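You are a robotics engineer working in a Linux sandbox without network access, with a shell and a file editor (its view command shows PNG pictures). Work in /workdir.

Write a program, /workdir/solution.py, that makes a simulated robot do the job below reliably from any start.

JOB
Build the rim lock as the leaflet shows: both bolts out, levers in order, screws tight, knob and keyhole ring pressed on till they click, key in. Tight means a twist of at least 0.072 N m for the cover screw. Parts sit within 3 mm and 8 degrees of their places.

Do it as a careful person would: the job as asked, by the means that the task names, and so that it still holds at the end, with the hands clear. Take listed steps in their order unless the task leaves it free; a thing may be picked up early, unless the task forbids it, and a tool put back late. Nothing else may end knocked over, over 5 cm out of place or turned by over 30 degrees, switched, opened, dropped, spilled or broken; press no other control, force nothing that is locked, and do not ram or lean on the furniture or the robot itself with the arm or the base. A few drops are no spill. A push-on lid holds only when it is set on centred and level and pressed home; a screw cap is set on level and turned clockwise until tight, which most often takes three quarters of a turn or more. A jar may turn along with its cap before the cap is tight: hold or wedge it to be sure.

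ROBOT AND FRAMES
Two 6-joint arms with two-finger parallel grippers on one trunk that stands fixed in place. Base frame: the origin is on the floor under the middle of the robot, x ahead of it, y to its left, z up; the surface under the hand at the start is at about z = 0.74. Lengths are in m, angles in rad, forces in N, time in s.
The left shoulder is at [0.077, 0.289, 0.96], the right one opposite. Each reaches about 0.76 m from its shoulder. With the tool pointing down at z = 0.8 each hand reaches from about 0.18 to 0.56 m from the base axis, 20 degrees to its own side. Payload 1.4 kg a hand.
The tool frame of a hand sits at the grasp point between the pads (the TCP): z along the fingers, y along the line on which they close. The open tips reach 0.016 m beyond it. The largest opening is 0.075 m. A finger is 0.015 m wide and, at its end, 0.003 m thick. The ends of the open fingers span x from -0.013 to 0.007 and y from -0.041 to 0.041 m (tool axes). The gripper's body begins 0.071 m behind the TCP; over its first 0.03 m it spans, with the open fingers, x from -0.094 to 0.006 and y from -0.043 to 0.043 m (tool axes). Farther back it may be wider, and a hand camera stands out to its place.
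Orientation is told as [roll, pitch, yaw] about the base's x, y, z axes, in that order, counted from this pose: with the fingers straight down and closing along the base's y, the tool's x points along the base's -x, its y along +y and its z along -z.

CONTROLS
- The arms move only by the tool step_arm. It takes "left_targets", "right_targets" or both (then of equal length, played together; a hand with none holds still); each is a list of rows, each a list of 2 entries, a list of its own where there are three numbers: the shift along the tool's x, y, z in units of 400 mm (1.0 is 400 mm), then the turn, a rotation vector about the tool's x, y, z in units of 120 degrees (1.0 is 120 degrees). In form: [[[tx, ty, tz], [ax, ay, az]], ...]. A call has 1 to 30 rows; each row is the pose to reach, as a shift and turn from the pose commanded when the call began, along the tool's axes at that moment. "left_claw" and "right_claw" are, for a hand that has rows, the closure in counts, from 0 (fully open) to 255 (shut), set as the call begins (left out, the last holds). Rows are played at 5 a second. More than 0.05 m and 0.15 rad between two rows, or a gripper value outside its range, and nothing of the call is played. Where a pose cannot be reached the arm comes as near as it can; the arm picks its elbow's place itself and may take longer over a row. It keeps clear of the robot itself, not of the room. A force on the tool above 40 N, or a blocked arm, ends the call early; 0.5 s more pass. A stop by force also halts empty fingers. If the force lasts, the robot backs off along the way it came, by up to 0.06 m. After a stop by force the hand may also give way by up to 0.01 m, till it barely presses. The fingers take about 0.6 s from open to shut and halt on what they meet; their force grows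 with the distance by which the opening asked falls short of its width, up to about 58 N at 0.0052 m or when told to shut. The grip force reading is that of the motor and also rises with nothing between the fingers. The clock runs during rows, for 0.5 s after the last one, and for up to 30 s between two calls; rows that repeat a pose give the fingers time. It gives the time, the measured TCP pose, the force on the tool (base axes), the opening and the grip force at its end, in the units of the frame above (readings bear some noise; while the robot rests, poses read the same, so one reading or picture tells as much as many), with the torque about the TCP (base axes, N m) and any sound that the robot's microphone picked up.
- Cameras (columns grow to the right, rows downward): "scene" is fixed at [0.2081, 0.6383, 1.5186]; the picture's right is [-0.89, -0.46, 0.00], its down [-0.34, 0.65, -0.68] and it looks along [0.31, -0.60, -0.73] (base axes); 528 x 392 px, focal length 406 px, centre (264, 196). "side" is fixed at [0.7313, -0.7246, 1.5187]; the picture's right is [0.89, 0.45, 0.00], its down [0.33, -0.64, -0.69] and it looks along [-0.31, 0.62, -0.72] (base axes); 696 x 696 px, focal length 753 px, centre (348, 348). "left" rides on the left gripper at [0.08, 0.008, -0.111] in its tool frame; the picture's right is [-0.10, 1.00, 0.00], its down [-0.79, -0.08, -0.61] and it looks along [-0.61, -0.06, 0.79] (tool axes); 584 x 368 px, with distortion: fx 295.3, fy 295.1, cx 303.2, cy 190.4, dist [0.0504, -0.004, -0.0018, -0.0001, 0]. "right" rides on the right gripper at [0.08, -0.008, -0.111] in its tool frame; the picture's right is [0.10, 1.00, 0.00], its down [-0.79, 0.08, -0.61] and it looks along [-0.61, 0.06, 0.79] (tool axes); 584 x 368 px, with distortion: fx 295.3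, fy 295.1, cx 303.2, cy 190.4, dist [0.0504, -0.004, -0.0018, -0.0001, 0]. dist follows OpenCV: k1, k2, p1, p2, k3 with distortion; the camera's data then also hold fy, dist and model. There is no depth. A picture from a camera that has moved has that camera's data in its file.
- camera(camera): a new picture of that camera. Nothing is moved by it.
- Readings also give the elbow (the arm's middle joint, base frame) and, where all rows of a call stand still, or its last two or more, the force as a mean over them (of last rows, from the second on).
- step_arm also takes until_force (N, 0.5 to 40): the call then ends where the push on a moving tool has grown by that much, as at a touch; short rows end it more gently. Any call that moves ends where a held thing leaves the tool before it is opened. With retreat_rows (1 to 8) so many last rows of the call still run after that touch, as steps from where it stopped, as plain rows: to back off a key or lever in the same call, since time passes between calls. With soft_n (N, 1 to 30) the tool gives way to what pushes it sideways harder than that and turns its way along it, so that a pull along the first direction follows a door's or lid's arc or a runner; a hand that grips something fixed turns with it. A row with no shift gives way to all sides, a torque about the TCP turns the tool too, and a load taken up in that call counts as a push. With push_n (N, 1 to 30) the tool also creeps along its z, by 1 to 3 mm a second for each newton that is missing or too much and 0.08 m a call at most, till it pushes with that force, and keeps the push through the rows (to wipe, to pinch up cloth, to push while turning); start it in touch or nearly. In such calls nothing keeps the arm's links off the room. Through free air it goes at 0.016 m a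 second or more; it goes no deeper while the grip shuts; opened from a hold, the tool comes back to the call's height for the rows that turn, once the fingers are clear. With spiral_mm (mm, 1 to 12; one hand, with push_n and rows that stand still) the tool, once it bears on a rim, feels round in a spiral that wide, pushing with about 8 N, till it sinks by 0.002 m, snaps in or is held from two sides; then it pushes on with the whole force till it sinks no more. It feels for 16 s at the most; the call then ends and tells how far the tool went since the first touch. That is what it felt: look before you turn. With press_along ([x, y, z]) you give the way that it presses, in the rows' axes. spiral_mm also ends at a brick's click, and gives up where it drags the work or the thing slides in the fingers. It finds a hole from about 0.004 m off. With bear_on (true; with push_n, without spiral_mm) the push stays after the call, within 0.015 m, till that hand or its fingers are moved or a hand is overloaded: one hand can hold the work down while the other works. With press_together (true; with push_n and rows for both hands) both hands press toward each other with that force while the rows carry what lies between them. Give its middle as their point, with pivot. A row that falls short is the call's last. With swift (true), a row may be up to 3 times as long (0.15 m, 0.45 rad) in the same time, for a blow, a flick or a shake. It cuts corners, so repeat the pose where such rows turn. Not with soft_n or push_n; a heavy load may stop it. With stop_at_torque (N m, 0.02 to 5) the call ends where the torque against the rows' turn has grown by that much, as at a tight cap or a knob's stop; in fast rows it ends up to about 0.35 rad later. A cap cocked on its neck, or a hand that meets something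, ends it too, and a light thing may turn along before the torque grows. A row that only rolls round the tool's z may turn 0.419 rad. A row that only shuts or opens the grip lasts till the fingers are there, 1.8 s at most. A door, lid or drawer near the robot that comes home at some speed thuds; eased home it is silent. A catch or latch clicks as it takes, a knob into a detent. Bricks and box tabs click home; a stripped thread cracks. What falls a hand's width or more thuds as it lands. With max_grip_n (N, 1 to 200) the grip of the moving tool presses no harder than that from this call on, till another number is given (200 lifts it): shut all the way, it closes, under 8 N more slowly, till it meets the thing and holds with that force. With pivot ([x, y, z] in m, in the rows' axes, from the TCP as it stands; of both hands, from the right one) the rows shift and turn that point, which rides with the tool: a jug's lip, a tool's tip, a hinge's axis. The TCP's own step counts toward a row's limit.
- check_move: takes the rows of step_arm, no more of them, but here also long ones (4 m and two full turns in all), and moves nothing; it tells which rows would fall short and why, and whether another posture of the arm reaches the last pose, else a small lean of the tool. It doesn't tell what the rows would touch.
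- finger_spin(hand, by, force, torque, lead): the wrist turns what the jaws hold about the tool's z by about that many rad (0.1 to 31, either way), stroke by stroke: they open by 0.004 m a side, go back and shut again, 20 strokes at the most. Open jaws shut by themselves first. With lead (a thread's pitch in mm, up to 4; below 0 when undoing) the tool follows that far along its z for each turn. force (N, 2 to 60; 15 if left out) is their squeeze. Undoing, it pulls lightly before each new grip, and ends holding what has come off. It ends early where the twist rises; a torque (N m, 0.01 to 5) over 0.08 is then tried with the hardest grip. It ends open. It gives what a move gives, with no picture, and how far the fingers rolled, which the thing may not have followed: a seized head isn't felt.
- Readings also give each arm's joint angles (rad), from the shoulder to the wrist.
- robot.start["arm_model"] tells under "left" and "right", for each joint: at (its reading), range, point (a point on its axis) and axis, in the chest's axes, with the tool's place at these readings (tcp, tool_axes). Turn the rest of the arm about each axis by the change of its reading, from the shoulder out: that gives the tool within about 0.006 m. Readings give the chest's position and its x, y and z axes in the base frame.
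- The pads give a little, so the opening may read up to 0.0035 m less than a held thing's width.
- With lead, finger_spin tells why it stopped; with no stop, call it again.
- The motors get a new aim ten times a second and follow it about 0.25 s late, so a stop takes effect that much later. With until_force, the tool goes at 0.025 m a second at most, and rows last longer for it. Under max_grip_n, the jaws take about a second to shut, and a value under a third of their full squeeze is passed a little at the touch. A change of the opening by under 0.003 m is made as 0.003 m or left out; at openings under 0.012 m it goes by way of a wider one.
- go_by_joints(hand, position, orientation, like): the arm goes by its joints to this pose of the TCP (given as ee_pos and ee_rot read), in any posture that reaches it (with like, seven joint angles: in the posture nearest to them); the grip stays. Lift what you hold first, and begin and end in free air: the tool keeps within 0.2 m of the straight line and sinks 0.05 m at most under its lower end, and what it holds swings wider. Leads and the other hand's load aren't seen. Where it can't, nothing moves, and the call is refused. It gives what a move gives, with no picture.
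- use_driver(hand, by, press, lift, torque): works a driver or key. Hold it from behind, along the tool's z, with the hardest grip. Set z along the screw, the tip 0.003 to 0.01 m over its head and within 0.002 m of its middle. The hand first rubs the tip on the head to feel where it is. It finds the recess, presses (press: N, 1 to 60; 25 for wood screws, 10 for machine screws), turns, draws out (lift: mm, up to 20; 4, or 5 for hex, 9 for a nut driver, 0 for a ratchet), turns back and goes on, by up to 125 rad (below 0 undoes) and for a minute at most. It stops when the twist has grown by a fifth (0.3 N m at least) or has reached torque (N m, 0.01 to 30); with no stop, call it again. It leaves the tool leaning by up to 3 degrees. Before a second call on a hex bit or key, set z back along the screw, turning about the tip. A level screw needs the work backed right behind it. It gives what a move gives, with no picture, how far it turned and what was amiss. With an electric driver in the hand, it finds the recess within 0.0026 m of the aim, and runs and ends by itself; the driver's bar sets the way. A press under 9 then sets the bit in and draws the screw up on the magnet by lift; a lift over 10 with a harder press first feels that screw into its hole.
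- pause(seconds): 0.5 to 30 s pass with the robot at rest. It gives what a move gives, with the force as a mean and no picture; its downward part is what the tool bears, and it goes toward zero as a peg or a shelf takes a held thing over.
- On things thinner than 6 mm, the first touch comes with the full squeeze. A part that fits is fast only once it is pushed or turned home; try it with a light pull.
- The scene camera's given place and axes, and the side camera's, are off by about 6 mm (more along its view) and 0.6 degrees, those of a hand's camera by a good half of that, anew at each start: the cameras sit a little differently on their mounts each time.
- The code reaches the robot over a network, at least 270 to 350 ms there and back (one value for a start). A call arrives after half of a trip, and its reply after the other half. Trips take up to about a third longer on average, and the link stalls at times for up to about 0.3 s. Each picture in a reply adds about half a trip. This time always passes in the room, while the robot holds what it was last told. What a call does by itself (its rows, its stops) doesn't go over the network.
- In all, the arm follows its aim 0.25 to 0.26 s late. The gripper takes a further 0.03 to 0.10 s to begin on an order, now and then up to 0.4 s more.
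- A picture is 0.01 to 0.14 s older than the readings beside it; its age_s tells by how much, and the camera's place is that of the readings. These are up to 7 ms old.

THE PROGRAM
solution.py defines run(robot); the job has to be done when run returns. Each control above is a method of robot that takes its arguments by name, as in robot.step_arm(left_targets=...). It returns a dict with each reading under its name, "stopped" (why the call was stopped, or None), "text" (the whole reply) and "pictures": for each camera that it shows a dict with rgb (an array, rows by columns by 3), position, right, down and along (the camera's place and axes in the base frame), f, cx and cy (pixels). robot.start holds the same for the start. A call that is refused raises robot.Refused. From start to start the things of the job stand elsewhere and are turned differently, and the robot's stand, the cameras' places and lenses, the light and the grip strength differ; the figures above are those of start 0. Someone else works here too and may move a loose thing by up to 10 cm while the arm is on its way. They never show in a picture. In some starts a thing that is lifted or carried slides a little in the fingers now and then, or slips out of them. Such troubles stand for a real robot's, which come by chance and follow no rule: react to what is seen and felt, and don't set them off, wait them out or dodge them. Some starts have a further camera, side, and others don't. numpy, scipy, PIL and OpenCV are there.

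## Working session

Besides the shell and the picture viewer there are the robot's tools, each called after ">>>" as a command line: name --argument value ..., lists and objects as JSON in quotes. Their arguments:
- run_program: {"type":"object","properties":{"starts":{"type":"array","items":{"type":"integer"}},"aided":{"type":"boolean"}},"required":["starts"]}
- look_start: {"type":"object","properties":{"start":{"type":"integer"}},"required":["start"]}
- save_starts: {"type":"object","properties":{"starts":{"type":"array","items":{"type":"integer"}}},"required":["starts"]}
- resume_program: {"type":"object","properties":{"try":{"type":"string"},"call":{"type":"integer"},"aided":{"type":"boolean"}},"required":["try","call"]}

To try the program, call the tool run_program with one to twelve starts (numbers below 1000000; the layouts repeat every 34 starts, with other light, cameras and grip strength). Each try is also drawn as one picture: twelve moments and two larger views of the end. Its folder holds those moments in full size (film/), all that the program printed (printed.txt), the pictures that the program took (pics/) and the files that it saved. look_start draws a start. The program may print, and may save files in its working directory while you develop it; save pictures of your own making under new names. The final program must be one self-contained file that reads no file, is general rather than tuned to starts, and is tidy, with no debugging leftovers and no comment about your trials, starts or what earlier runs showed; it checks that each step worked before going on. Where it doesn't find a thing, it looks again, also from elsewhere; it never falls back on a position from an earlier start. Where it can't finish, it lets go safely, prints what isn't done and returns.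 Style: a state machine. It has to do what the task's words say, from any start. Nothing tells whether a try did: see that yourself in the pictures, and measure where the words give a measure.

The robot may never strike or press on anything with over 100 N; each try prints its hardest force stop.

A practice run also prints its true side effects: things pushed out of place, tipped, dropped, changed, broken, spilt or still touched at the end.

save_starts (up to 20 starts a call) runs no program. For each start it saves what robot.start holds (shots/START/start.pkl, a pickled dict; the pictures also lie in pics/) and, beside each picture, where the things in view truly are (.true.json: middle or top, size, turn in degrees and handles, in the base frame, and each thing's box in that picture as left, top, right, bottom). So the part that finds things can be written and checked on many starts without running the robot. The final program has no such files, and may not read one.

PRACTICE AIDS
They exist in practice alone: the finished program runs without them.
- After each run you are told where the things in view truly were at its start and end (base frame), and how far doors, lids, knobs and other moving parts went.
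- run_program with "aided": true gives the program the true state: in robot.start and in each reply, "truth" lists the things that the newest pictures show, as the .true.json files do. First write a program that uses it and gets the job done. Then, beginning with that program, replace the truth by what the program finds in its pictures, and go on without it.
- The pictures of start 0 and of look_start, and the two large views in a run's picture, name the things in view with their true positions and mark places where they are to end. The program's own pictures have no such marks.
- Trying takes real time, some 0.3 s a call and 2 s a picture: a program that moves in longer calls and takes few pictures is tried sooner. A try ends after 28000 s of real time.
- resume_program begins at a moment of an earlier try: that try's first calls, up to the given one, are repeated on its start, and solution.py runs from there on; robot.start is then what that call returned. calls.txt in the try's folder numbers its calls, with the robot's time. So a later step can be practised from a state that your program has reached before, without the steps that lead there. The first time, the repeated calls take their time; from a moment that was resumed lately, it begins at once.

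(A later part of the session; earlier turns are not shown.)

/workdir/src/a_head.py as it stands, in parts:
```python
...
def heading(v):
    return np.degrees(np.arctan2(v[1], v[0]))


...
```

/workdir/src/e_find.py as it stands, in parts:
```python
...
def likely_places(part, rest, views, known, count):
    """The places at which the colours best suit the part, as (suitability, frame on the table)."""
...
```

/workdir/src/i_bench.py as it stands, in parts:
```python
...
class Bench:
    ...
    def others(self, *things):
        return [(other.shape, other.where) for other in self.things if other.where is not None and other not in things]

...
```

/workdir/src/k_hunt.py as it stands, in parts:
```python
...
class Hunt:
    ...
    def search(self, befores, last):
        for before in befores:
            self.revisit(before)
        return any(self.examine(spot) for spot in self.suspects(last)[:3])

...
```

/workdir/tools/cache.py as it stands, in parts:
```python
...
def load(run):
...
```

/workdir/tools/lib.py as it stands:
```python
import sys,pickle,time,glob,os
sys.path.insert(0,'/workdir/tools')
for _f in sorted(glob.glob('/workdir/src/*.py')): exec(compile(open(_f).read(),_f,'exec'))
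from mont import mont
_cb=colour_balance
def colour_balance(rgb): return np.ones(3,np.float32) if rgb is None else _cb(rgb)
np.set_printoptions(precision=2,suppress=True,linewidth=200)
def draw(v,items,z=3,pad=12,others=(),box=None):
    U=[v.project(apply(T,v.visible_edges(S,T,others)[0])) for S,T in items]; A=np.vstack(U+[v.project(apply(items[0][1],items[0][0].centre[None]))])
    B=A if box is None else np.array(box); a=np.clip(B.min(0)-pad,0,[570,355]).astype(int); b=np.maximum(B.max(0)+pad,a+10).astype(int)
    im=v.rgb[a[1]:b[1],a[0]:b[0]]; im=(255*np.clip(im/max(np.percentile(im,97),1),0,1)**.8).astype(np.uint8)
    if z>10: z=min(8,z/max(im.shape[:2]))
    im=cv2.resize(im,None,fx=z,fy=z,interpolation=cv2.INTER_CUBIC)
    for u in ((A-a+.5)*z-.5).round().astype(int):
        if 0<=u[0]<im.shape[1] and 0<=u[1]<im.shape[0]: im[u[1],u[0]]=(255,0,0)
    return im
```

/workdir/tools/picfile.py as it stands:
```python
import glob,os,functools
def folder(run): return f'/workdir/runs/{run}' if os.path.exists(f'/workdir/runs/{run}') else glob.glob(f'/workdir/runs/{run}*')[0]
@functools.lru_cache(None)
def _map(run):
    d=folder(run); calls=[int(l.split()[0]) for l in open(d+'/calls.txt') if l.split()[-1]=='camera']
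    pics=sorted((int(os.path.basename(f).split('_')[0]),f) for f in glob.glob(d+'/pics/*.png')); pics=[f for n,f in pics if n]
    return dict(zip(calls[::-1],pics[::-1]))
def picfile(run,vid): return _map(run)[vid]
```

```bash
cd /workdir && ls runs | grep 047 && ls runs/047_start143 && cat dev/wrap.py && cat tools/story.py tools/partlog.py
```

```text
047_start134
047_start135
047_start136
047_start137
047_start138
047_start139
047_start140
047_start141
047_start142
047_start143
047_start144
047_start145
calls.txt
clutter.pkl
events.pkl
film
film.png
log.txt
pics
printed.txt
snap
solution.py


# ================================================================ development wrapper
import zlib, pickle, time, io, os, traceback
VERBOSE = False; _T0 = time.time()
_TRIM = __import__('ctypes').CDLL('libc.so.6').malloc_trim
class Tap:
    def __init__(s, robot, calls=0): s.r, s.start, s.calls, s.t, s.last = robot, robot.start, calls, 0.0, None
    def __getattr__(s, name):
        def call(**kw):
            _TRIM(0); out = getattr(s.r, name)(**kw); s.calls += 1; s.t = out.get('time', s.t); s.last = out
            odd = [l for l in out.get('text', '').split('\n') if l and not l.startswith(('left_', 'right_', 'chest', 'time', 'stops so far', 'left joints allow', 'right joints allow'))]
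            if odd and name != 'camera': say('   <%s %s> %s' % (name, {k: v for k, v in kw.items() if 'targets' not in k and k != 'press_along'}, ' | '.join(odd)[:500]), {k: out[k] for k in out if 'sound' in k})
            return out
        return call
_LOG = open('log.txt', 'w'); _EV = open('events.pkl', 'wb'); _TAP = [None]; _JOB = [None]; _N = [0]
def say(*a):
    t = _TAP[0]; print('%4d %6.1f' % (t.calls, t.t), *a, file=_LOG, flush=True)
def f1(v): return '[' + ' '.join('%.1f' % x for x in v) + ']'
def tw(t): return f1(t[:3]) + f1(np.degrees(t[3:]))
def _name(shape): return next((k for k, v in globals().items() if v is shape), None)
def _rec(v): return dict(vid=v.vid, origin=getattr(v, 'origin', None), picture=dict(v.picture, rgb=None), camera=v.camera, side=v.arm.side, opening=v.opening, mount=v.arm.mount, reading=v.reading)
def _vid(v):
    pickle.dump(('view', _rec(v)), _EV); return v.vid
_look = Arm.look
def look(self):
    v = _look(self); v.vid, v.opening = _TAP[0].calls, self.opening; return v
Arm.look = look
_scene = lambda d: {t.name: w for t, w in d.items()}
_add, _examine, _convincing, _suspects = Hunt.add, Hunt.examine, Hunt.convincing, Hunt.suspects
def add(self, view, before=None):
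    pickle.dump(('add', self.part.name, _vid(view), before and _vid(before), before and _scene(before.scene), {t.name: t.where for t in self.bench.things}, _TAP[0].calls), _EV); _EV.flush()
    self.views = getattr(self, 'views', []) + [view.vid]
    return _add(self, view, before)
def examine(self, spot):
    say('   EXAMINE', f1(spot)); self.fits = []; r = _examine(self, spot)
    pickle.dump(('examine', self.part.name, list(getattr(self, 'views', [])), spot, self.part.where, self.fits, _TAP[0].calls), _EV); _EV.flush()
    say('   fits', ' '.join('%.2f' % s for s, _ in self.fits), 'views', getattr(self, 'views', [])[-8:], '->', r, r and (f1(self.part.middle), 'tumbled' * self.part.tumbled, 'up', np.round(self.part.where[2, :3], 2))); return r
_hfit = Hunt.fit
def hfit(self, views, guess):
    r = _hfit(self, views, guess); self.fits.append(r); return r
def convincing(self, score, agreement):
    say('   CONVINCING', self.part.name, 'score %.2f agreement %.2f' % (score, agreement)); return _convincing(self, score, agreement)
def suspects(self, last):
    r = _suspects(self, last); say('   suspects', *[f1(s[:2]) for s in r[:6]], 'last', f1(last)); return r
Hunt.add, Hunt.examine, Hunt.convincing, Hunt.suspects, Hunt.fit = add, examine, convincing, suspects, hfit
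_step = Job.step
def step(self, state):
    def traced():
        try: return state()
        except Exception as e:
            say('SETBACK', state.__name__, self.part and self.part.name, repr(e) if isinstance(e, Setback) else traceback.format_exc()); raise
    traced.__name__ = state.__name__
    return _step(self, traced)
Job.step = step
_press = Arm.press
def press(self):
    t = self.tool; _press(self); say('    pressed', self.clicked, tw(twist_between(t, self.tool, 10 * Z)))
Arm.press = press
_tp = Arm.try_play
def try_play(self, aims, **k):
    r = _tp(self, aims, **k); F = np.array(self.reply[self.side + '_wrist_force'])
    if np.linalg.norm(F) > 12: say('      force', f1(F))
    return r
Arm.try_play = try_play
def _fit(kind, views, shape, others, guess, found, score):
    ids = [_vid(v) for v in views]
    pickle.dump(('fit', kind, ids, _name(shape), [(_name(s), w) for s, w in others], guess, found, score, _TAP[0].calls), _EV); _EV.flush()
    say('   %s v%s %s score %.2f moved %s' % (kind, ids, _name(shape), score, tw(twist_between(guess, found, shape.centre))))
_track = track
def track(match, guess, *a, **k):
    s, f = _track(match, guess, *a, **k); _fit('track', match.views, match.shape, match.others, guess, f, s); return s, f
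_ease = Arm.ease
def ease(self, target, *onward, **k):
    _ease(self, target, *onward, **k); say('      ease', 'onward' * bool(onward), tw(twist_between((target, *onward)[-1], self.tool, TIPS)))
Arm.ease = ease
_land = Arm.land
def land(self, target, *a):
    c = _TAP[0].calls; _land(self, target, *a); say('    landed in', _TAP[0].calls - c, tw(twist_between(target, self.tool, 16 * Z)), a[2:] and a[2])
Arm.land = land
_tap, _push, _feel, _line = Hold.tap, Hold.push, Hold.feel_in, Hold.line_up
def tap(self, home, spot, rim, swing):
    r = _tap(self, home, spot, rim, swing); say('     tap', f1(spot), 'rim %.1f swing %.1f' % (rim, swing), '->', f1(r)); return r
def push(self, home, start):
    r = _push(self, home, start); say('     push ->', f1(r)); return r
def feel_in(self, home):
    c = _TAP[0].calls; r = _feel(self, home); say('    FEEL', self.part.name, r, 'calls', _TAP[0].calls - c, tw(twist_between(home, self.where, self.part.tip))); return r
def line_up(self, home):
    c = _TAP[0].calls; _line(self, home); say('    lined up in', _TAP[0].calls - c, f1(self.offset(home) @ home[:3, :3]))
Hold.tap, Hold.push, Hold.feel_in, Hold.line_up = tap, push, feel_in, line_up
_travel = Arm.travel
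def travel(self, target):
    t = _TAP[0].t; _travel(self, target); say('    travel %s %.1f s' % (self.side, _TAP[0].t - t), tw(twist_between(target, self.tool, (0, 0, 0))))
Arm.travel = travel
_so = Arm.set_opening
def set_opening(self, width, *a):
    t = self.tool; _so(self, width, *a); say('    opening %s %.1f -> %.1f' % (self.side, width, self.opening), 'tool went', f1((self.tool - t)[:3, 3]))
Arm.set_opening = set_opening
_cb = colour_balance
def colour_balance(rgb): return np.ones(3, np.float32) if rgb is None else _cb(rgb)
KEEP = ('where', 'tumbled', 'fitted', 'failed_grips', 'fast')
def snapshot(job, state):
    b = job.bench; things = b.things
    d = dict(start=dict(_TAP[0].start), state=state.__name__, part=job.part and job.part.name, calls=_TAP[0].calls,
             arms=[{k: v for k, v in vars(a).items() if k not in ('robot', 'linkage', 'reply', 'ground')} for a in b.arms],
             things={t.name: {k: getattr(t, k) for k in KEEP if hasattr(t, k)} for t in things},
             bench={k: v for k, v in vars(b).items() if k in ('rounds',)}, clutter=b.clutter and vars(b.clutter))
    if d['clutter'] and not os.path.exists('clutter.pkl'): pickle.dump({k: v if k == 'low' else np.clip(v, 0, 40).astype(np.int8) for k, v in d['clutter'].items()}, open('clutter.pkl', 'wb'))
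    d['clutter'] = bool(d['clutter']); d['job'] = dict(last_seen=job.last_seen, setbacks=job.setbacks)
    d['refs'] = {k: [dict(_rec(v), scene=_scene(v.scene)) for v in getattr(b, k)] for k in ('bench_views', 'lock_views')}
    d['start']['pictures'] = {k: dict(p, rgb=None) for k, p in d['start']['pictures'].items()}
    grip = lambda g: g and vars(g); side = lambda a: a and b.arms.index(a)
    if job.plan: p = job.plan; d['plan'] = (p.cost, side(p.arm), grip(p.grip), p.stop, side(p.taker), grip(p.taker_grip), p.drag)
    if job.hold: h = job.hold; d['hold'] = (side(h.arm), grip(h.grip), {k: v for k, v in vars(h).items() if k not in ('bench', 'arm', 'part', 'grip')})
    os.makedirs('snap', exist_ok=True); pickle.dump(d, open('snap/%d.pkl' % d['calls'], 'wb'))
    if d['state'] == 'fasten': pickle.dump(d, open('snap/%d.fasten' % d['calls'], 'wb'))
def restore(d, tap):
    tap.start, tap.calls = d['start'], d['calls']; job = Job(tap); b = job.bench
    for a, v in zip(b.arms, d['arms']): vars(a).update(v)
    for t in b.things: vars(t).update(d["things"].get(t.name, {}))
    vars(b).update(d['bench'])
    if d['clutter']: b.clutter = Clutter.__new__(Clutter); vars(b.clutter).update(d['clutter'])
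    for a in b.arms:
        if b.clutter: a.ground = b
    vars(job).update(d.get('job', {}))
    for k, recs in d.get('refs', {}).items():
        for r in recs:
            v = View(dict(r['picture'], rgb=cv2.imdecode(r['jpg'], 1)), r['camera']); v.arm = next(a for a in b.arms if a.side == r['side'])
            v.balance = v.arm.balance; v.vid, v.origin, v.opening, v.reading, v.shapes = r['vid'], r['origin'], r['opening'], r['reading'], hand_shapes(r['opening'])
            v.hand = [(s, inv(v.arm.mount) @ w) for s, w in v.shapes]; v.scene = {t: r["scene"].get(t.name) for t in b.things}; getattr(b, k).append(v)
    b.views = list(b.bench_views)
    job.part = d['part'] and b.named[d['part']]
    grip = lambda g: g and Grip(**{'slack': 8.0, **g}); arm = lambda k: None if k is None else b.arms[k]
    if 'plan' in d: p = d['plan']; job.plan = Plan(p[0], arm(p[1]), grip(p[2]), p[3], arm(p[4]), grip(p[5]), *p[6:])
    if 'hold' in d:
        h = job.hold = Hold.__new__(Hold); h.bench, h.arm, h.part, h.grip = b, arm(d['hold'][0]), job.part, grip(d['hold'][1]); vars(h).update(d['hold'][2])
    return job, getattr(job, d['state'])
def run(robot):
    tap = _TAP[0] = Tap(robot); Tap.Refused = robot.Refused; t0 = time.time()
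    if RESUME: job, state = restore(pickle.loads(zlib.decompress(__import__('base64').b85decode(RESUME))), tap)
    else: job = Job(tap); state = job.survey
    _JOB[0] = job
    if START_STATE: state = getattr(job, START_STATE)
    while state:
        snapshot(job, state); name = state.__name__
        if STOP(job, name): break
        say('==', name, job.part and job.part.name, '(real %.0f s, cpu %.0f s, %d MB)' % (time.time() - t0, time.process_time(), __import__('resource').getrusage(0).ru_maxrss // 1024))
        try:
            state = job.step(state) if hasattr(job, 'step') else state()
        except Exception as e:
            say(traceback.format_exc()); print('EXC', name, job.part and job.part.name, repr(e)); break
        if name == 'choose' and job.plan and job.plan.arm:
            p = job.plan; tilt = lambda T: '%.0f°' % np.degrees(np.arccos(-T[2, 2]))
            say('   plan', p.arm.side, 'cost %.1f' % p.cost, 'width', p.grip.width, 'at', f1(job.part.middle), 'tilt', tilt(job.part.where @ p.grip.tool), 'drag ' + f1(p.drag) if p.drag is not None else 'handover' if p.taker else 'relay to ' + f1(p.stop[:3, 3]) if p.stop is not None else 'direct')
    print('calls', tap.calls, 'sim %.0f' % tap.t, 'real %.0f' % (time.time() - t0), 'fitted', sum(p.fitted for p in job.bench.parts))
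"""story.py RUN…: per part, the time taken and what happened"""
import sys,re,os
for run in sys.argv[1:]:
    L=open(f'/workdir/runs/{os.path.basename(run)}/log.txt').read().split('\n'); print('##',run); part=None; t0=0; notes=[]; tot={}; last=None
    for l in L:
        m=re.match(r' *(\d+) +([\d.]+) (.*)',l)
        if not m: continue
        c,t,s=int(m[1]),float(m[2]),m[3]
        if s.startswith('== '):
            st=s.split()[1]; p=s[4+len(st):s.index(' (real')]
            if last: tot[last[0]]=tot.get(last[0],0)+t-last[1]
            last=(st,t)
            if p!=part:
                if notes!=['direct'] and part: print(' ',part,'%.0f s:'%(t-t0),' '.join(notes))
                part,t0,notes=p,t,[]
        elif 'plan ' in s and 'cost' in s: notes.append(re.search(r'(direct|relay|handover|drag)',s)[1])
        elif s.startswith('SETBACK'): notes.append('!%d:%s'%(c,re.sub(r"SETBACK (\w+).*Setback\(.(.*).\)",r'\1:\2',s).replace(' is not ',' not ').replace('the ','').replace(part,'')[:34].replace(' ','_')))
    print(' ',part,'%.0f s:'%(t-t0),' '.join(notes)); print('  ',{k:round(v) for k,v in tot.items() if v>20})
"""partlog.py PART RUN…: short account of each attempt with a part"""
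import sys,re,os
part=sys.argv[1]
for run in sys.argv[2:]:
    f=f'/workdir/runs/{os.path.basename(run)}/log.txt'
    if not os.path.exists(f): continue
    cur=None; out=[]; st=None
    for l in open(f):
        m=re.match(r' *(\d+) +([\d.]+) (.*)',l)
        if not m: continue
        c,s=int(m[1]),m[3].strip()
        if s.startswith('== '):
            st=s.split()[1]; cur=s[4+len(st):s.index(' (real')]; continue
        if cur!=part: continue
        if s.startswith('plan '): out.append('\n   %d %s'%(c,re.sub(r'plan (\w)\w+ cost (\S+) width (\S+) at \[.*\] tilt (\S+) (\w+).*',r'\1 w\3 \4 \5',s)))
        elif s.startswith('track') and 'COVER' not in s and 'CASE' not in s and st in('pick','fit','hand_over'):
            mm=re.search(r'score (\S+) moved \[(.*)\]\[(.*)\]',s); t=[float(x) for x in mm[2].split()]; r=[float(x) for x in mm[3].split()]
            n=sum(x*x for x in t)**.5; a=sum(x*x for x in r)**.5
            out.append(('%s'%mm[1][1:])+('(%.0f,%.0f°)'%(n,a) if n>1.5 or a>2.5 else ''))
        elif s.startswith('FEEL'): mm=re.search(r'(True|False) calls (\d+) \[(.*?)\]',s); out.append('%s%s z%s'%(mm[1][0],mm[2],mm[3].split()[2]))
        elif s.startswith('SETBACK'): out.append('!'+s[-30:-2])
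    if out: print(os.path.basename(run),' '.join(out))
```

```bash
cd /workdir && grep -n "white lever" runs/047_start143/log.txt | head -5; awk '$1>=340 && $1<=440' runs/047_start143/log.txt | grep -v "ease\|travel\|opening" | cut -c1-260 | head -70; cat tools/multi.py
```

```text
242: 338  852.5 == choose white lever (real 1361 s, cpu 147 s, 301 MB)
244: 338  852.5 == pick white lever (real 1362 s, cpu 147 s, 302 MB)
248: 343  869.7 SETBACK pick white lever Setback('the white lever is not where it was')
249: 343  869.7 == recover white lever (real 1372 s, cpu 148 s, 302 MB)
251: 346  874.6 == find white lever (real 1375 s, cpu 148 s, 302 MB)
 343  869.7    track v[343] LEVER score 0.26 moved [1.3 -0.2 0.2][-0.0 0.1 1.7]
 343  869.7 SETBACK pick white lever Setback('the white lever is not where it was')
 343  869.7 == recover white lever (real 1372 s, cpu 148 s, 302 MB)
 346  874.6 == find white lever (real 1375 s, cpu 148 s, 302 MB)
 353  887.9    suspects [628.0 -77.7] [828.0 -97.7] [788.0 10.3] [828.0 -203.7] [814.0 -289.7] last [619.2 -71.6 755.5]
 353  887.9    EXAMINE [628.0 -77.7 752.0]
 360  905.5    CONVINCING white lever score 0.26 agreement 0.96
 360  905.5    fits 0.25 0.26 0.26 0.25 0.26 0.28 0.25 0.28 0.28 0.25 0.24 0.21 0.19 views [350, 353, 356, 360] -> True ('[628.4 -75.4 753.6]', 'tumbled', 'up', array([0.14, 0.93, 0.34]))
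 360  905.5 == choose white lever (real 1401 s, cpu 152 s, 313 MB)
 360  905.5    plan right cost 10.9 width 28 at [628.4 -75.4 753.6] tilt 54° relay to [274.3 -263.6 744.3]
 360  905.5 == pick white lever (real 1402 s, cpu 153 s, 314 MB)
 365  923.9    track v[365] LEVER score 0.24 moved [0.4 1.9 -0.0][1.9 -1.6 -1.8]
 365  923.9 SETBACK pick white lever Setback('the white lever is not where it was')
 365  923.9 == recover white lever (real 1413 s, cpu 153 s, 314 MB)
 368  928.8 == find white lever (real 1416 s, cpu 153 s, 314 MB)
 375  942.1    suspects [628.0 -79.6] last [628.4 -75.4 753.6]
 375  942.1    EXAMINE [628.0 -79.6 752.0]
 382  959.6    CONVINCING white lever score 0.27 agreement 0.69
 382  959.6    fits 0.24 0.21 0.27 0.23 0.22 0.25 0.23 0.26 0.27 0.24 0.24 0.12 0.20 views [372, 375, 378, 382] -> True ('[635.2 -68.8 741.5]', '', 'up', array([0., 0., 1.]))
 382  959.6 == choose white lever (real 1439 s, cpu 157 s, 314 MB)
 382  959.6 SETBACK choose white lever Setback('no hand can get at the white lever')
 382  959.6    plan right cost inf width 0.0 at [635.2 -68.8 741.5] tilt 68° drag [-47.6 27.5 0.0]
 382  959.6 == recover white lever (real 1440 s, cpu 159 s, 314 MB)
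 385  969.0 == find white lever (real 1445 s, cpu 159 s, 314 MB)
 392  986.0    suspects [628.0 -78.9] [828.0 -96.9] [788.0 11.1] [828.0 -202.9] [814.0 -288.9] last [635.2 -68.8 741.5]
 392  986.0    EXAMINE [628.0 -78.9 752.0]
 399 1003.6    CONVINCING white lever score 0.45 agreement 0.94
 399 1003.6    fits 0.26 0.26 0.45 0.25 0.26 0.24 0.24 0.28 0.29 0.24 0.24 0.19 0.20 views [389, 392, 395, 399] -> True ('[624.0 -67.5 754.1]', 'tumbled', 'up', array([ 0.09,  1.  , -0.01]))
 399 1003.6 == choose white lever (real 1473 s, cpu 163 s, 317 MB)
 399 1003.6    plan left cost 12.5 width 3 at [624.0 -67.5 754.1] tilt 52° handover
 399 1003.6 == pick white lever (real 1474 s, cpu 164 s, 317 MB)
 406 1030.8    track v[406] LEVER score 0.65 moved [2.4 -4.9 1.0][-0.3 -5.6 -0.2]
 409 1035.5    track v[409] LEVER score 0.64 moved [-0.7 0.3 -0.1][-0.1 0.5 0.0]
 415 1055.5     landed in 6 [-0.3 -0.7 3.6][-0.2 -0.2 -0.0] ()
 417 1060.4 SETBACK pick white lever Setback('the fingers missed the white lever')
 417 1060.4 == recover white lever (real 1511 s, cpu 164 s, 317 MB)
 420 1064.9 == find white lever (real 1514 s, cpu 164 s, 317 MB)
 428 1085.4    suspects [634.0 -79.2] [664.0 -1.2] [782.0 2.8] [828.0 -203.2] [828.0 -95.2] [648.0 -223.2] last [625.7 -72.1 755.0]
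 428 1085.4    EXAMINE [634.0 -79.2 752.0]
 435 1103.5    CONVINCING white lever score 0.31 agreement 0.93
 435 1103.5    fits 0.28 0.30 0.29 0.31 0.29 0.27 0.28 0.22 0.26 0.21 0.21 0.26 0.26 views [425, 428, 431, 435] -> True ('[633.7 -69.1 753.5]', 'tumbled', 'up', array([ 0.16,  0.93, -0.34]))
 435 1103.5 == choose white lever (real 1547 s, cpu 169 s, 317 MB)
 435 1103.5    plan right cost 17.4 width 28 at [633.7 -69.1 753.5] tilt 55° handover
 435 1103.5 == pick white lever (real 1547 s, cpu 170 s, 317 MB)
 439 1116.5    track v[439] LEVER score 0.24 moved [-0.2 -1.0 -0.8][-0.9 -1.3 4.1]
import sys; sys.path.insert(0,'/workdir/tools'); sys.path.insert(0,'/workdir')
import ev, cv2, numpy as np, os
ims=[]
for a in sys.argv[2:]:
    run,p=a.split('/',1); ev.show(run,[p],size=int(sys.argv[1]),cols=1); im=cv2.imread('/tmp/a.png'); S=int(sys.argv[1]); c=np.zeros((S,S,3),np.uint8); h,w=min(S,im.shape[0]),min(S,im.shape[1]); c[:h,:w]=im[:h,:w]; cv2.putText(c,run[-7:],(2,S-6),0,.5,(0,255,255)); ims.append(c)
n=1600//S
while len(ims)%n and len(ims)>n: ims.append(np.zeros_like(ims[0]))
cv2.imwrite('/tmp/a.png',np.vstack([np.hstack(ims[i:i+n]) for i in range(0,len(ims),n)]))
```

```bash
cd /workdir && export OMP_NUM_THREADS=1; rm -f /tmp/a.png; timeout 200 python3 tools/multi.py 400 047_start143/343 047_start143/356 047_start143/360 047_start143/365 047_start143/395 047_start143/399 047_start143/406 047_start143/409; cat tools/ev.py; sed -n 1,40p runs/047_start143/printed.txt | cut -c1-200
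```

```text
from lib import *
from picfile import picfile
def folder(run): return f'/workdir/runs/{run}' if os.path.exists(f'/workdir/runs/{run}') else glob.glob(f'/workdir/runs/{run}*')[0]
class Lazy(View):
    def __init__(s,r,run):
        s.file=picfile(r['origin'] or run,r['vid']); s._rgb=None; View.__init__(s,r['picture'],r['camera'])
        s.side,s.opening,s.mount,s.reading,s.vid=r['side'],r['opening'],r['mount'],r['reading'],r['vid']; s.shapes=hand_shapes(s.opening); s.hand=[(a,inv(s.mount)@w) for a,w in s.shapes]; s.tool=s.camera@inv(s.mount)
    @property
    def rgb(s):
        if s._rgb is None: s._rgb=cv2.imread(s.file)[:,:,::-1].copy()
        return s._rgb
    @rgb.setter
    def rgb(s,v): pass
def events(run,more=None):
    f=open(folder(run)+'/events.pkl','rb'); V={}; F=[]
    while True:
        try: e=pickle.load(f)
        except Exception: break
        if e[0]=='view': V[e[1]['vid']]=Lazy(e[1],run)
        elif e[0]=='fit':
            _,kind,ids,sh,others,guess,found,score,call=e; G=globals(); o=R(); o.kind,o.views,o.name,o.shape,o.guess,o.found,o.score,o.call=kind,[V[i] for i in ids],sh,G.get(sh),guess,found,score,call
            o.others=[(G[s],w) for s,w in others if s]; F.append(o)
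        elif more is not None: more.append((e,dict(V)))
    return V,F
class R: pass
def show(run,picks,size=520,cols=3,guess=False):
    """picks: list of 'vid' or 'vid:SHAPE' (crop round that shape); all fits of the view are drawn"""
    V,F=events(run); ims=[]; labels=[]
    for p in picks:
        vid,*rest=str(p).split(':'); v=V[int(vid)]; fs=[f for f in F if v.vid in [u.vid for u in f.views]]
        items=[(f.shape,f.guess if guess else f.found) for f in fs]; box=None; pad=12
        if rest and rest[0]=='all': box=[(0,0),(583,367)]
        elif rest and rest[0][0].isdigit(): b=list(map(int,rest[0].split(','))); box=[b[:2],b[2:]]; pad=0
        elif rest:
            f=next(f for f in fs if f.name==rest[0]); box=v.project(apply(f.found,f.shape.skin)); box=np.clip(box,0,[583,367]); pad=22
        U=[(w:=next(u for u in f.views if u.vid==v.vid)).project(apply(T,w.visible_edges(f.shape,T,f.others)[0])) for f,(S,T) in zip(fs,items)]
        B=np.vstack(U) if box is None else np.array(box); 
        if not len(B): B=np.array([(0,0),(583,367)])
        a=np.clip(B.min(0)-pad,0,[570,355]).astype(int); b=np.maximum(B.max(0)+pad,a+10).astype(int)
        im=v.rgb[a[1]:b[1],a[0]:b[0]]; im=(255*np.clip(im/max(np.percentile(im,97),1),0,1)**.7).astype(np.uint8); z=size/max(im.shape[:2])
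        im=cv2.resize(im,None,fx=z,fy=z,interpolation=cv2.INTER_CUBIC)
        for A,c in zip(U,[(255,0,0),(0,255,0),(0,255,255),(255,0,255),(255,255,0)]*3):
            for u in ((A-a+.5)*z-.5).round().astype(int):
                if 0<=u[0]<im.shape[1] and 0<=u[1]<im.shape[0]: im[u[1],u[0]]=c
        ims.append(im); labels.append('v%s '%vid+' '.join('%s %.2f'%(f.name[:5],f.score) for f in fs))
    mont(ims,cols,labels=labels)
if __name__=='__main__':
    a=sys.argv[2:]; kw={k:int(v) for k,v in (x.split('=') for x in a if '=' in x)}
    show(sys.argv[1],[x for x in a if '=' not in x],**kw)
pick: the white lever is not where it was
pick: the white lever is not where it was
choose: no hand can get at the white lever
pick: the fingers missed the white lever
pick: the fingers missed the white lever
choose: no hand can get at the white lever
pick: the fingers missed the white lever
choose: no hand can get at the white lever
drag: the white lever is not where it was
pick: the fingers missed the white lever
pick: the fingers missed the white lever
choose: no hand can get at the white lever
Not done: white lever, latch, follower, spring, cover, first screw, second screw, spindle, rose, keyhole ring, knob, key
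calls 639 sim 1626 real 1933 fitted 5Traceback (most recent call last):
  File "/workdir/tools/multi.py", line 5, in <module>
    run,p=a.split('/',1); ev.show(run,[p],size=int(sys.argv[1]),cols=1); im=cv2.imread('/tmp/a.png'); S=int(sys.argv[1]); c=np.zeros((S,S,3),np.uint8); h,w=min(S,im.shape[0]),min(S,im.shape[1]); c[:h,:w]=im[:h,:w]; cv2.putText(c,run[-7:],(2,S-6),0,.5,(0,255,255)); ims.append(c)
                          ~~~~~~~^^^^^^^^^^^^^^^^^^^^^^^^^^^^^^^^^^^^^^
  File "/workdir/tools/ev.py", line 37, in show
    B=np.vstack(U) if box is None else np.array(box);
      ~~~~~~~~~^^^
    return _nx.concatenate(arrs, 0, dtype=dtype, casting=casting)
           ~~~~~~~~~~~~~~~^^^^^^^^^^^^^^^^^^^^^^^^^^^^^^^^^^^^^^^
ValueError: need at least one array to concatenate
```

View /tmp/a.png

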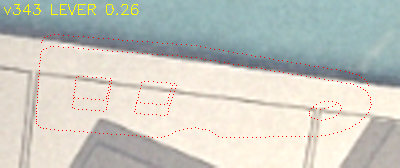

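```bash
cd /workdir && export OMP_NUM_THREADS=1; rm -f /tmp/a.png; cat tools/cache.py tools/mosaic.py; timeout 400 python3 tools/mosaic.py 047_start143 150 830 -550 550 1.4; cat src/c_shapes.py | tail -30
```

```text
"""calibrated survey views of a run, for working on the finder offline"""
import sys; sys.path.insert(0,'/workdir/tools')
from resurvey import *
def snaps(run): return sorted(int(os.path.basename(f)[:-4]) for f in glob.glob(f'/workdir/runs/{run}/snap/*.pkl'))
def load(run):
    for c in snaps(run):
        d=pickle.load(open(f'/workdir/runs/{run}/snap/{c}.pkl','rb'))
        if d['clutter']: break
    r=R(); r.start=d['start']=pickle.load(open(f'/workdir/runs/{run}/snap/0.pkl','rb'))['start']
    for s in('left','right'): r.start['pictures'][s]['rgb']=cv2.imread(f'/workdir/runs/{run}/pics/000_{s}.png')[:,:,::-1].copy()
    B=Job(r).bench
    nominal={a.side:a.mount.copy() for a in B.arms}; A={a.side:a for a in B.arms}
    for a,v in zip(B.arms,d['arms']): a.mount,a.errors=v['mount'],v['errors']
    last=min(r['vid'] for r in d['refs']['lock_views']); bench=[r['vid'] for r in d['refs']['bench_views']]
    calls={f:c for c,f in __import__('picfile')._map(run).items()}
    for p in pictures(run):
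        p['call']=calls[p['file']]
        if p['call']>=last: break
        a=A[p['side']]; p['rgb']=cv2.imread(p['file'])[:,:,::-1].copy()
        rd=camera_pose(p)@inv(nominal[a.side]); q=a.linkage.joints(rd)[0]; a.play_taken=np.clip(a.play_taken+a.swing-q,-a.PLAY,a.PLAY); a.swing=q
        v=View(p); v.arm,v.reading,v.shapes,v.vid=a,nudged(rd,np.r_[0,0,0,Z*a.play_taken],a.linkage.base),hand_shapes(75),p['call']; a.place(v); B.views.append(v)
    B.bench_views=[v for v in B.views if v.vid in bench]; B.old={k:t['where'] for k,t in d['things'].items()}
    for t in B.things: t.where=B.old.get(t.name)
    return B
RUNS=['035_start18','035_start21','035_start23','035_start28','035_start30','036_start102','036_start104','036_start105','036_start109','036_start110','036_start113']
if __name__=='__main__':
    for run in RUNS: B=load(run); print(run,len(B.views),len(B.bench_views),[k for k,w in B.old.items() if w is None])
"""mosaic.py RUN [x0 x1 y0 y1 scale]: top view from the survey pictures"""
import sys; sys.path.insert(0,'/workdir/tools')
from cache import *
def mosaic(B,x0=150,x1=830,y0=-620,y1=620,s=1.25,h=4):
    xs=np.arange(x1,x0,-1/s); ys=np.arange(y1,y0,-1/s); cells=np.dstack([*np.meshgrid(xs,ys,indexing='ij'),np.full((len(xs),len(ys)),TABLE+h)])
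    best=np.zeros(cells.shape[:2]); out=np.zeros(cells.shape,np.uint8)
    for v in B.views:
        uv=v.project(cells).astype(np.float32); free=(~silhouette(v,v.hand_shapes(),6)).astype(np.float32)
        w=cv2.remap(free,uv,None,cv2.INTER_LINEAR)*sharpness(cells-v.eye); m=w>best; best[m]=w[m]; out[m]=cv2.remap(v.rgb,uv,None,cv2.INTER_CUBIC)[m]
    out=out[:,:,::-1].copy()
    for x in range(int(x0//100+1)*100,x1,100): cv2.putText(out,str(x),(0,int((x1-x)*s)),0,.4,(0,255,255))
    for y in range(int(y0//100+1)*100,y1,100): cv2.putText(out,str(y),(int((y1-y)*s),out.shape[0]-3),0,.4,(0,255,255))
    for t in B.things:
        if t.where is not None and t.colour=='steel': m=t.middle; cv2.circle(out,(int((y1-m[1])*s),int((x1-m[0])*s)),int(25*s),(0,0,255),1)
    return out
if __name__=='__main__':
    B=load(sys.argv[1]); a=[int(v) for v in sys.argv[2:6]]+[float(v) for v in sys.argv[6:]]; cv2.imwrite('/tmp/a.png',mosaic(B,*a))
    return Shape(*[Hull(a + b) for a, b in zip(corners, corners[1:])])


def open_jaws(sign):
    """The outline of the open fingers and of the rails behind them, as the hand's own camera sees it."""
    finger = np.array([(-52.82, 39.7, -38), (-17.71, 37.5, 2.04), (-5.02, 37.5, 16.05), (5.71, 37.5, 16.05),
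                       (5.71, 40.17, 16.05), (6.08, 44.77, -11.34), (6.56, 55.82, -39)])
    return Sketch(finger, finger * (1, -1, 1), [(8.21, sign * y, -64.24) for y in (4, 28)],
                  [(0.86, sign * y, -70.49) for y in (-6, -20)])


CASE, COVER, LEVER, KEY, KNOB = case_shape(), cover_shape(), lever_shape(), key_shape(), knob_shape()
RACK = Shape(box(-18, 72, -145, 145, 0, 6), box(14.8, 19.2, -140, 140, 6, 14), box(55, 59.5, -140, 140, 6, 14))
STAND = Shape(box(-60, 20, -22, 22, 0, 18), box(20, 100.5, -22, 22, 0, 11))
DEADBOLT = Shape(Prism(rect(-9.5, 70.5, -10, 10), 0, 3, [arc(0, 0, 3.6, 90, 270) + arc(13.5, 0, 3.6, -90, 90)]),
                 box(70.5, 106.6, -12, 12, 0, 16), box(49.8, 53.8, -2, 2, 3, 19))
LATCH = Shape(box(0, 5.2, -5, 5, 0, 15.5), box(5.2, 110.5, -5, 5, 0, 3.5),
              Prism([(110.5, -10), (132.4, -10), (144.5, 6), (144.5, 10), (110.5, 10)], 0, 16))
FOLLOWER = Shape(post(0, 0, 8.9, 0, 18, bore=7), Prism(arc(0, 0, 8), 0, 18, [rect(-4.5, 4.5, -4.5, 4.5)]),
                 box(8, 31, -3.5, 3.5, 7, 12))
SPRING = Shape(post(0, 0, 5.6, -13.5, 13.5, bore=3.9))
SCREW = Shape(post(0, 0, 2.45, 0, 14), post(0, 0, 4.4, 14, 17.8, chamfer=0.6))
SPINDLE = Shape(box(-4, 4, -4, 4, 0, 34), post(0, 0, 3.85, 34, 54, chamfer=1))
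ROSE = Shape(Lathe([(12.45, 0), (23, 0), (23, 2.2), (20.9, 4.9), (17, 7.2), (12.45, 7.6)]))
RING = Shape(post(0, 0, 16, 0, 9, bore=12.7))
RING.creases[:, 6:] = np.tile(np.sign(RING.creases[:, 2:3] - 4.5) * Z, 2)    # its walls mirror the dark cover
DRIVER = Shape(Lathe([(0, 3), (9, 4), (14.5, 8), (16.5, 16), (16.3, 50), (13, 78), (12.7, 86), (13.5, 100), (11, 106),
                      (2.5, 107), (2.5, 203), (0, 207)]))
FINGERS = {side: finger_shape(side) for side in (1, -1)}
PALM = Shape(box(-94, 9, -46, 46, -100, -50))
```

View /tmp/a.png

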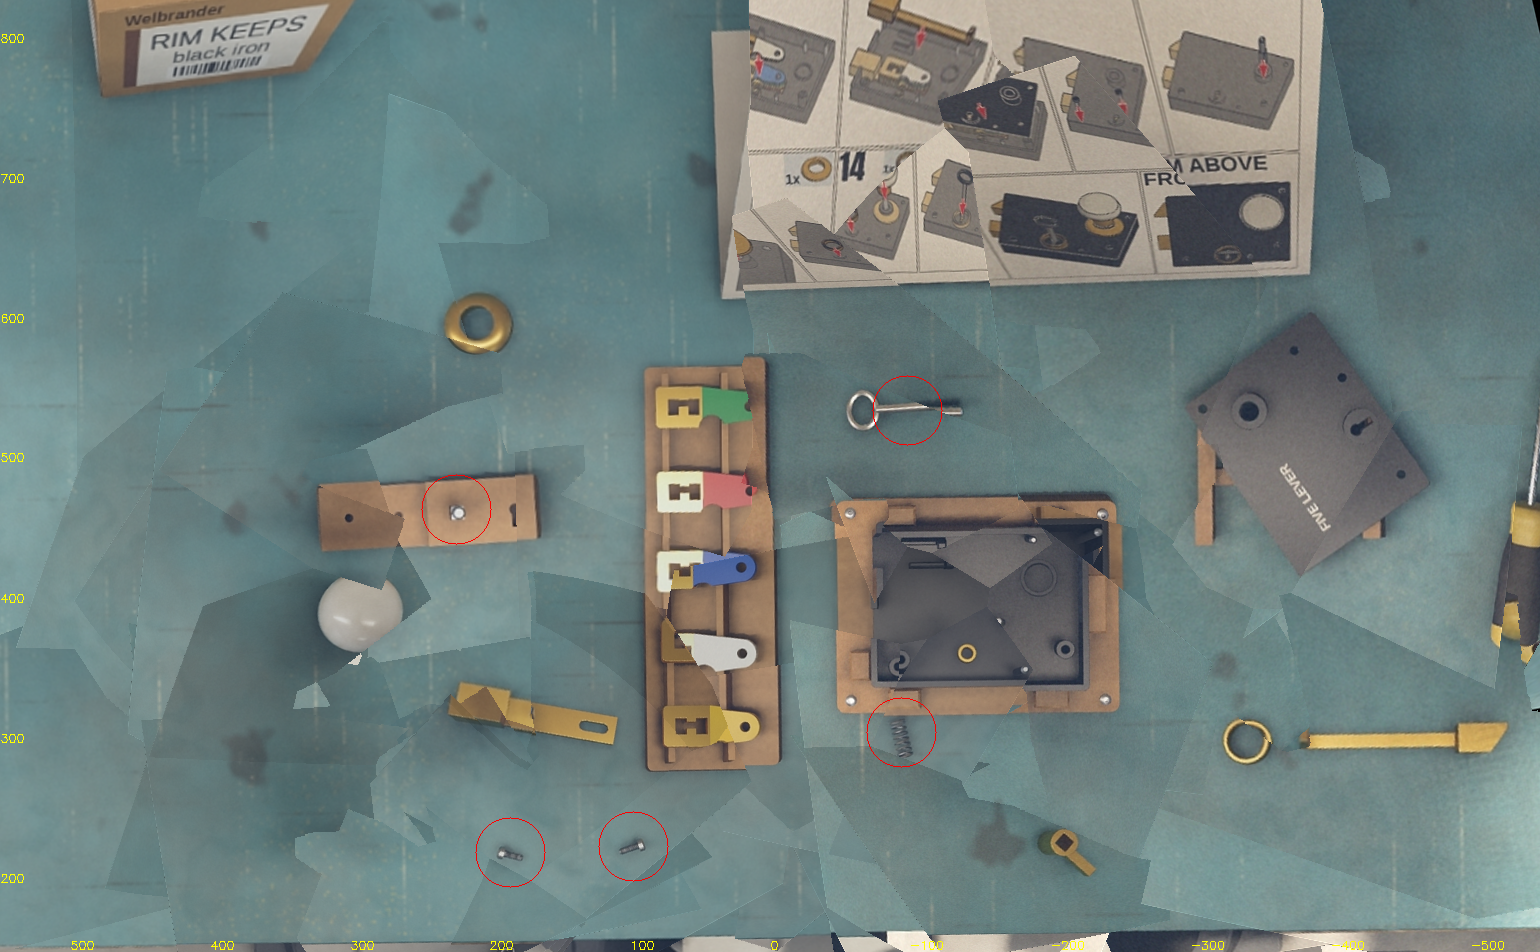

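```bash
cd /workdir && export OMP_NUM_THREADS=1; grep -n "LEAFLET" src/*.py | cut -c1-200; cat tools/truth.py | head -40; ls shots | head -100 | tr '\n' ' '; python3 - <<'E'
import json,glob
f=sorted(glob.glob('/workdir/shots/5000/pics/*.true.json'))
print(f)
d=json.load(open(f[0]))
print(json.dumps(d)[:1500])
E
```

```text
src/c_shapes.py:9:LEAFLET_FOOT, LEAFLET_SLOPE, LEAFLET_TOP = 560, 0.55, 270    # it leans back, and stands no nearer than that
src/f_arm.py:55:        return LEAFLET_FOOT + LEAFLET_SLOPE * (points[..., 2] - TABLE) - points[..., 0]
src/i_bench.py:193:        leaflet = ndimage.binary_opening(taken & (x > LEAFLET_FOOT) & (np.abs(y) < 500), np.ones((12, 50)))
src/i_bench.py:195:        heights = np.where(leaflet, np.minimum((x - foot) / LEAFLET_SLOPE, LEAFLET_TOP), -1)
src/i_bench.py:196:        heights[-1] = LEAFLET_TOP
src/i_bench.py:199:            taken, *[heights >= level for level in range(0, LEAFLET_TOP + 1, self.LAYER)])])
src/i_bench.py:209:        tall = np.where(points[..., 0] > LEAFLET_FOOT + 80, 100, self.HEIGHT + 10)
src/i_bench.py:215:        return np.maximum(self._at(1 + up.clip(0, LEAFLET_TOP).astype(int) // self.LAYER, points), up - LEAFLET_TOP)
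import json,glob,sys,os
def truth(n):
    T={}
    for f in sorted(glob.glob(f'/workdir/shots/{n}/pics/*.true.json')):
        for t in json.load(open(f))['things']:
            k=(t['name'],tuple(t.get('centre',t.get('top',[]))))
            T.setdefault(k,dict(t,cams=[]))['cams'].append(os.path.basename(f).split('_')[1].split('.')[0])
    return list(T.values())
if __name__=='__main__':
    for n in sys.argv[1:]:
        print('start',n)
        for t in sorted(truth(n),key=lambda t:t['name']):
            print('  ',{k:v for k,v in t.items() if k!='box'})
0 1 10 11 12 13 14 15 16 17 18 19 2 20 21 22 23 24 25 26 27 28 29 3 30 31 32 33 4 5 5000 5001 5002 5003 5004 5005 5006 5007 5008 5009 5010 5011 5012 5013 5014 5015 5016 5017 5018 5019 5020 5021 5022 5023 5024 5025 5026 5027 5028 5029 5030 5031 5032 5033 5034 5035 5036 5037 5038 5039 5040 5041 5042 5043 5044 5045 5046 5047 5048 5049 5050 5051 5052 5053 5054 5055 5056 5057 5058 5059 6 7 8 9 ['/workdir/shots/5000/pics/000_left.true.json', '/workdir/shots/5000/pics/000_right.true.json', '/workdir/shots/5000/pics/000_scene.true.json', '/workdir/shots/5000/pics/000_side.true.json']
{"time_s": 0.0, "things": [{"name": "brass deadbolt", "centre": [0.266, -0.032, 0.749], "size": [0.116, 0.024, 0.019], "yaw": 1.0, "tilt": 0, "foot_top_z": [0.74, 0.759]}, {"name": "red lock lever", "centre": [0.514, 0.075, 0.755], "size": [0.073, 0.028, 0.003], "yaw": -91.0, "tilt": 0, "foot_top_z": [0.754, 0.757], "box": [46, 244, 101, 259]}, {"name": "yellow lock lever", "centre": [0.34, 0.077, 0.755], "size": [0.073, 0.028, 0.003], "yaw": -91.0, "tilt": 0, "foot_top_z": [0.754, 0.757], "box": [-3, 137, 34, 161]}, {"name": "green lock lever", "centre": [0.572, 0.075, 0.755], "size": [0.073, 0.028, 0.003], "yaw": -91.0, "tilt": 0, "foot_top_z":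 [0.754, 0.757], "box": [67, 269, 112, 283]}, {"name": "blue lock lever", "centre": [0.456, 0.076, 0.755], "size": [0.073, 0.028, 0.003], "yaw": -91.0, "tilt": 0, "foot_top_z": [0.754, 0.757], "box": [23, 214, 82, 232]}, {"name": "white lock lever", "centre": [0.398, 0.076, 0.755], "size": [0.073, 0.028, 0.003], "yaw": -91.0, "tilt": 0, "foot_top_z": [0.754, 0.757], "box": [-3, 179, 61, 199]}, {"name": "bevelled brass bolt", "centre": [0.397, -0.353, 0.748], "size": [0.145, 0.02, 0.016], "yaw": -175.0, "tilt": 0, "foot_top_z": [0.74, 0.756]}, {"name": "latch spring", "centre": [0.252, -0.124, 0.746], "size": [0.027, 0.012, 0.012], "yaw": -26.0, "tilt": 0, "foot_top_z": [0.74, 0.752]}, {"name": "brass follower", "centre": [0.265, -0.324, 0.749], "size": [0.018, 0.04, 0.018], "yaw": -168.0, "tilt": 0, "foot_top_z": [0.74, 0.758]}, {"nam
```

```bash
cd /workdir && export OMP_NUM_THREADS=1; cat > /tmp/t1.py <<'E'
import sys; sys.path.insert(0,'/workdir/tools')
from cache import *
B=load('047_start143'); p=B.named['white lever']; p.where=None
for rest in p.rests:
    known=B.others(p,B.rack) if rest is p.rests[0] else B.others(p)
    print([(round(float(s),2),np.round(w[:2,3]),round(heading(w[:2,0]))) for s,w in likely_places(p,rest,B.views,known,8)])
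    print([(round(float(s),2),np.round(w[:3,3])) for s,w in search(p,rest,B.views,known)])
E
timeout 400 python3 /tmp/t1.py
```

```text
[(0.61, array([ 642., -258.]), 80), (0.6, array([370.,  42.]), 80), (0.6, array([794.,  32.]), 0), (0.59, array([364.,  12.]), -100), (0.59, array([ 642., -284.]), -80), (0.58, array([762.,  30.]), 180), (0.56, array([628., -32.]), 100), (0.56, array([768., 438.]), 180)]
[(0.23, array([365.,  14., 754.])), (0.16, array([ 638., -263.,  753.])), (0.13, array([788.,  33., 754.]))]
[(0.58, array([ 644., -282.]), -80), (0.56, array([ 644., -254.]), 80), (0.52, array([806.,  30.]), 0), (0.51, array([776., 438.]), 180), (0.5, array([776.,  30.]), 180), (0.49, array([ 736., -312.]), 80), (0.49, array([ 642., -194.]), -80), (0.49, array([ 640., -176.]), 80)]
[(0.16, array([ 640., -253.,  740.])), (0.16, array([ 640., -253.,  742.])), (0.11, array([802.,  31., 739.]))]
```

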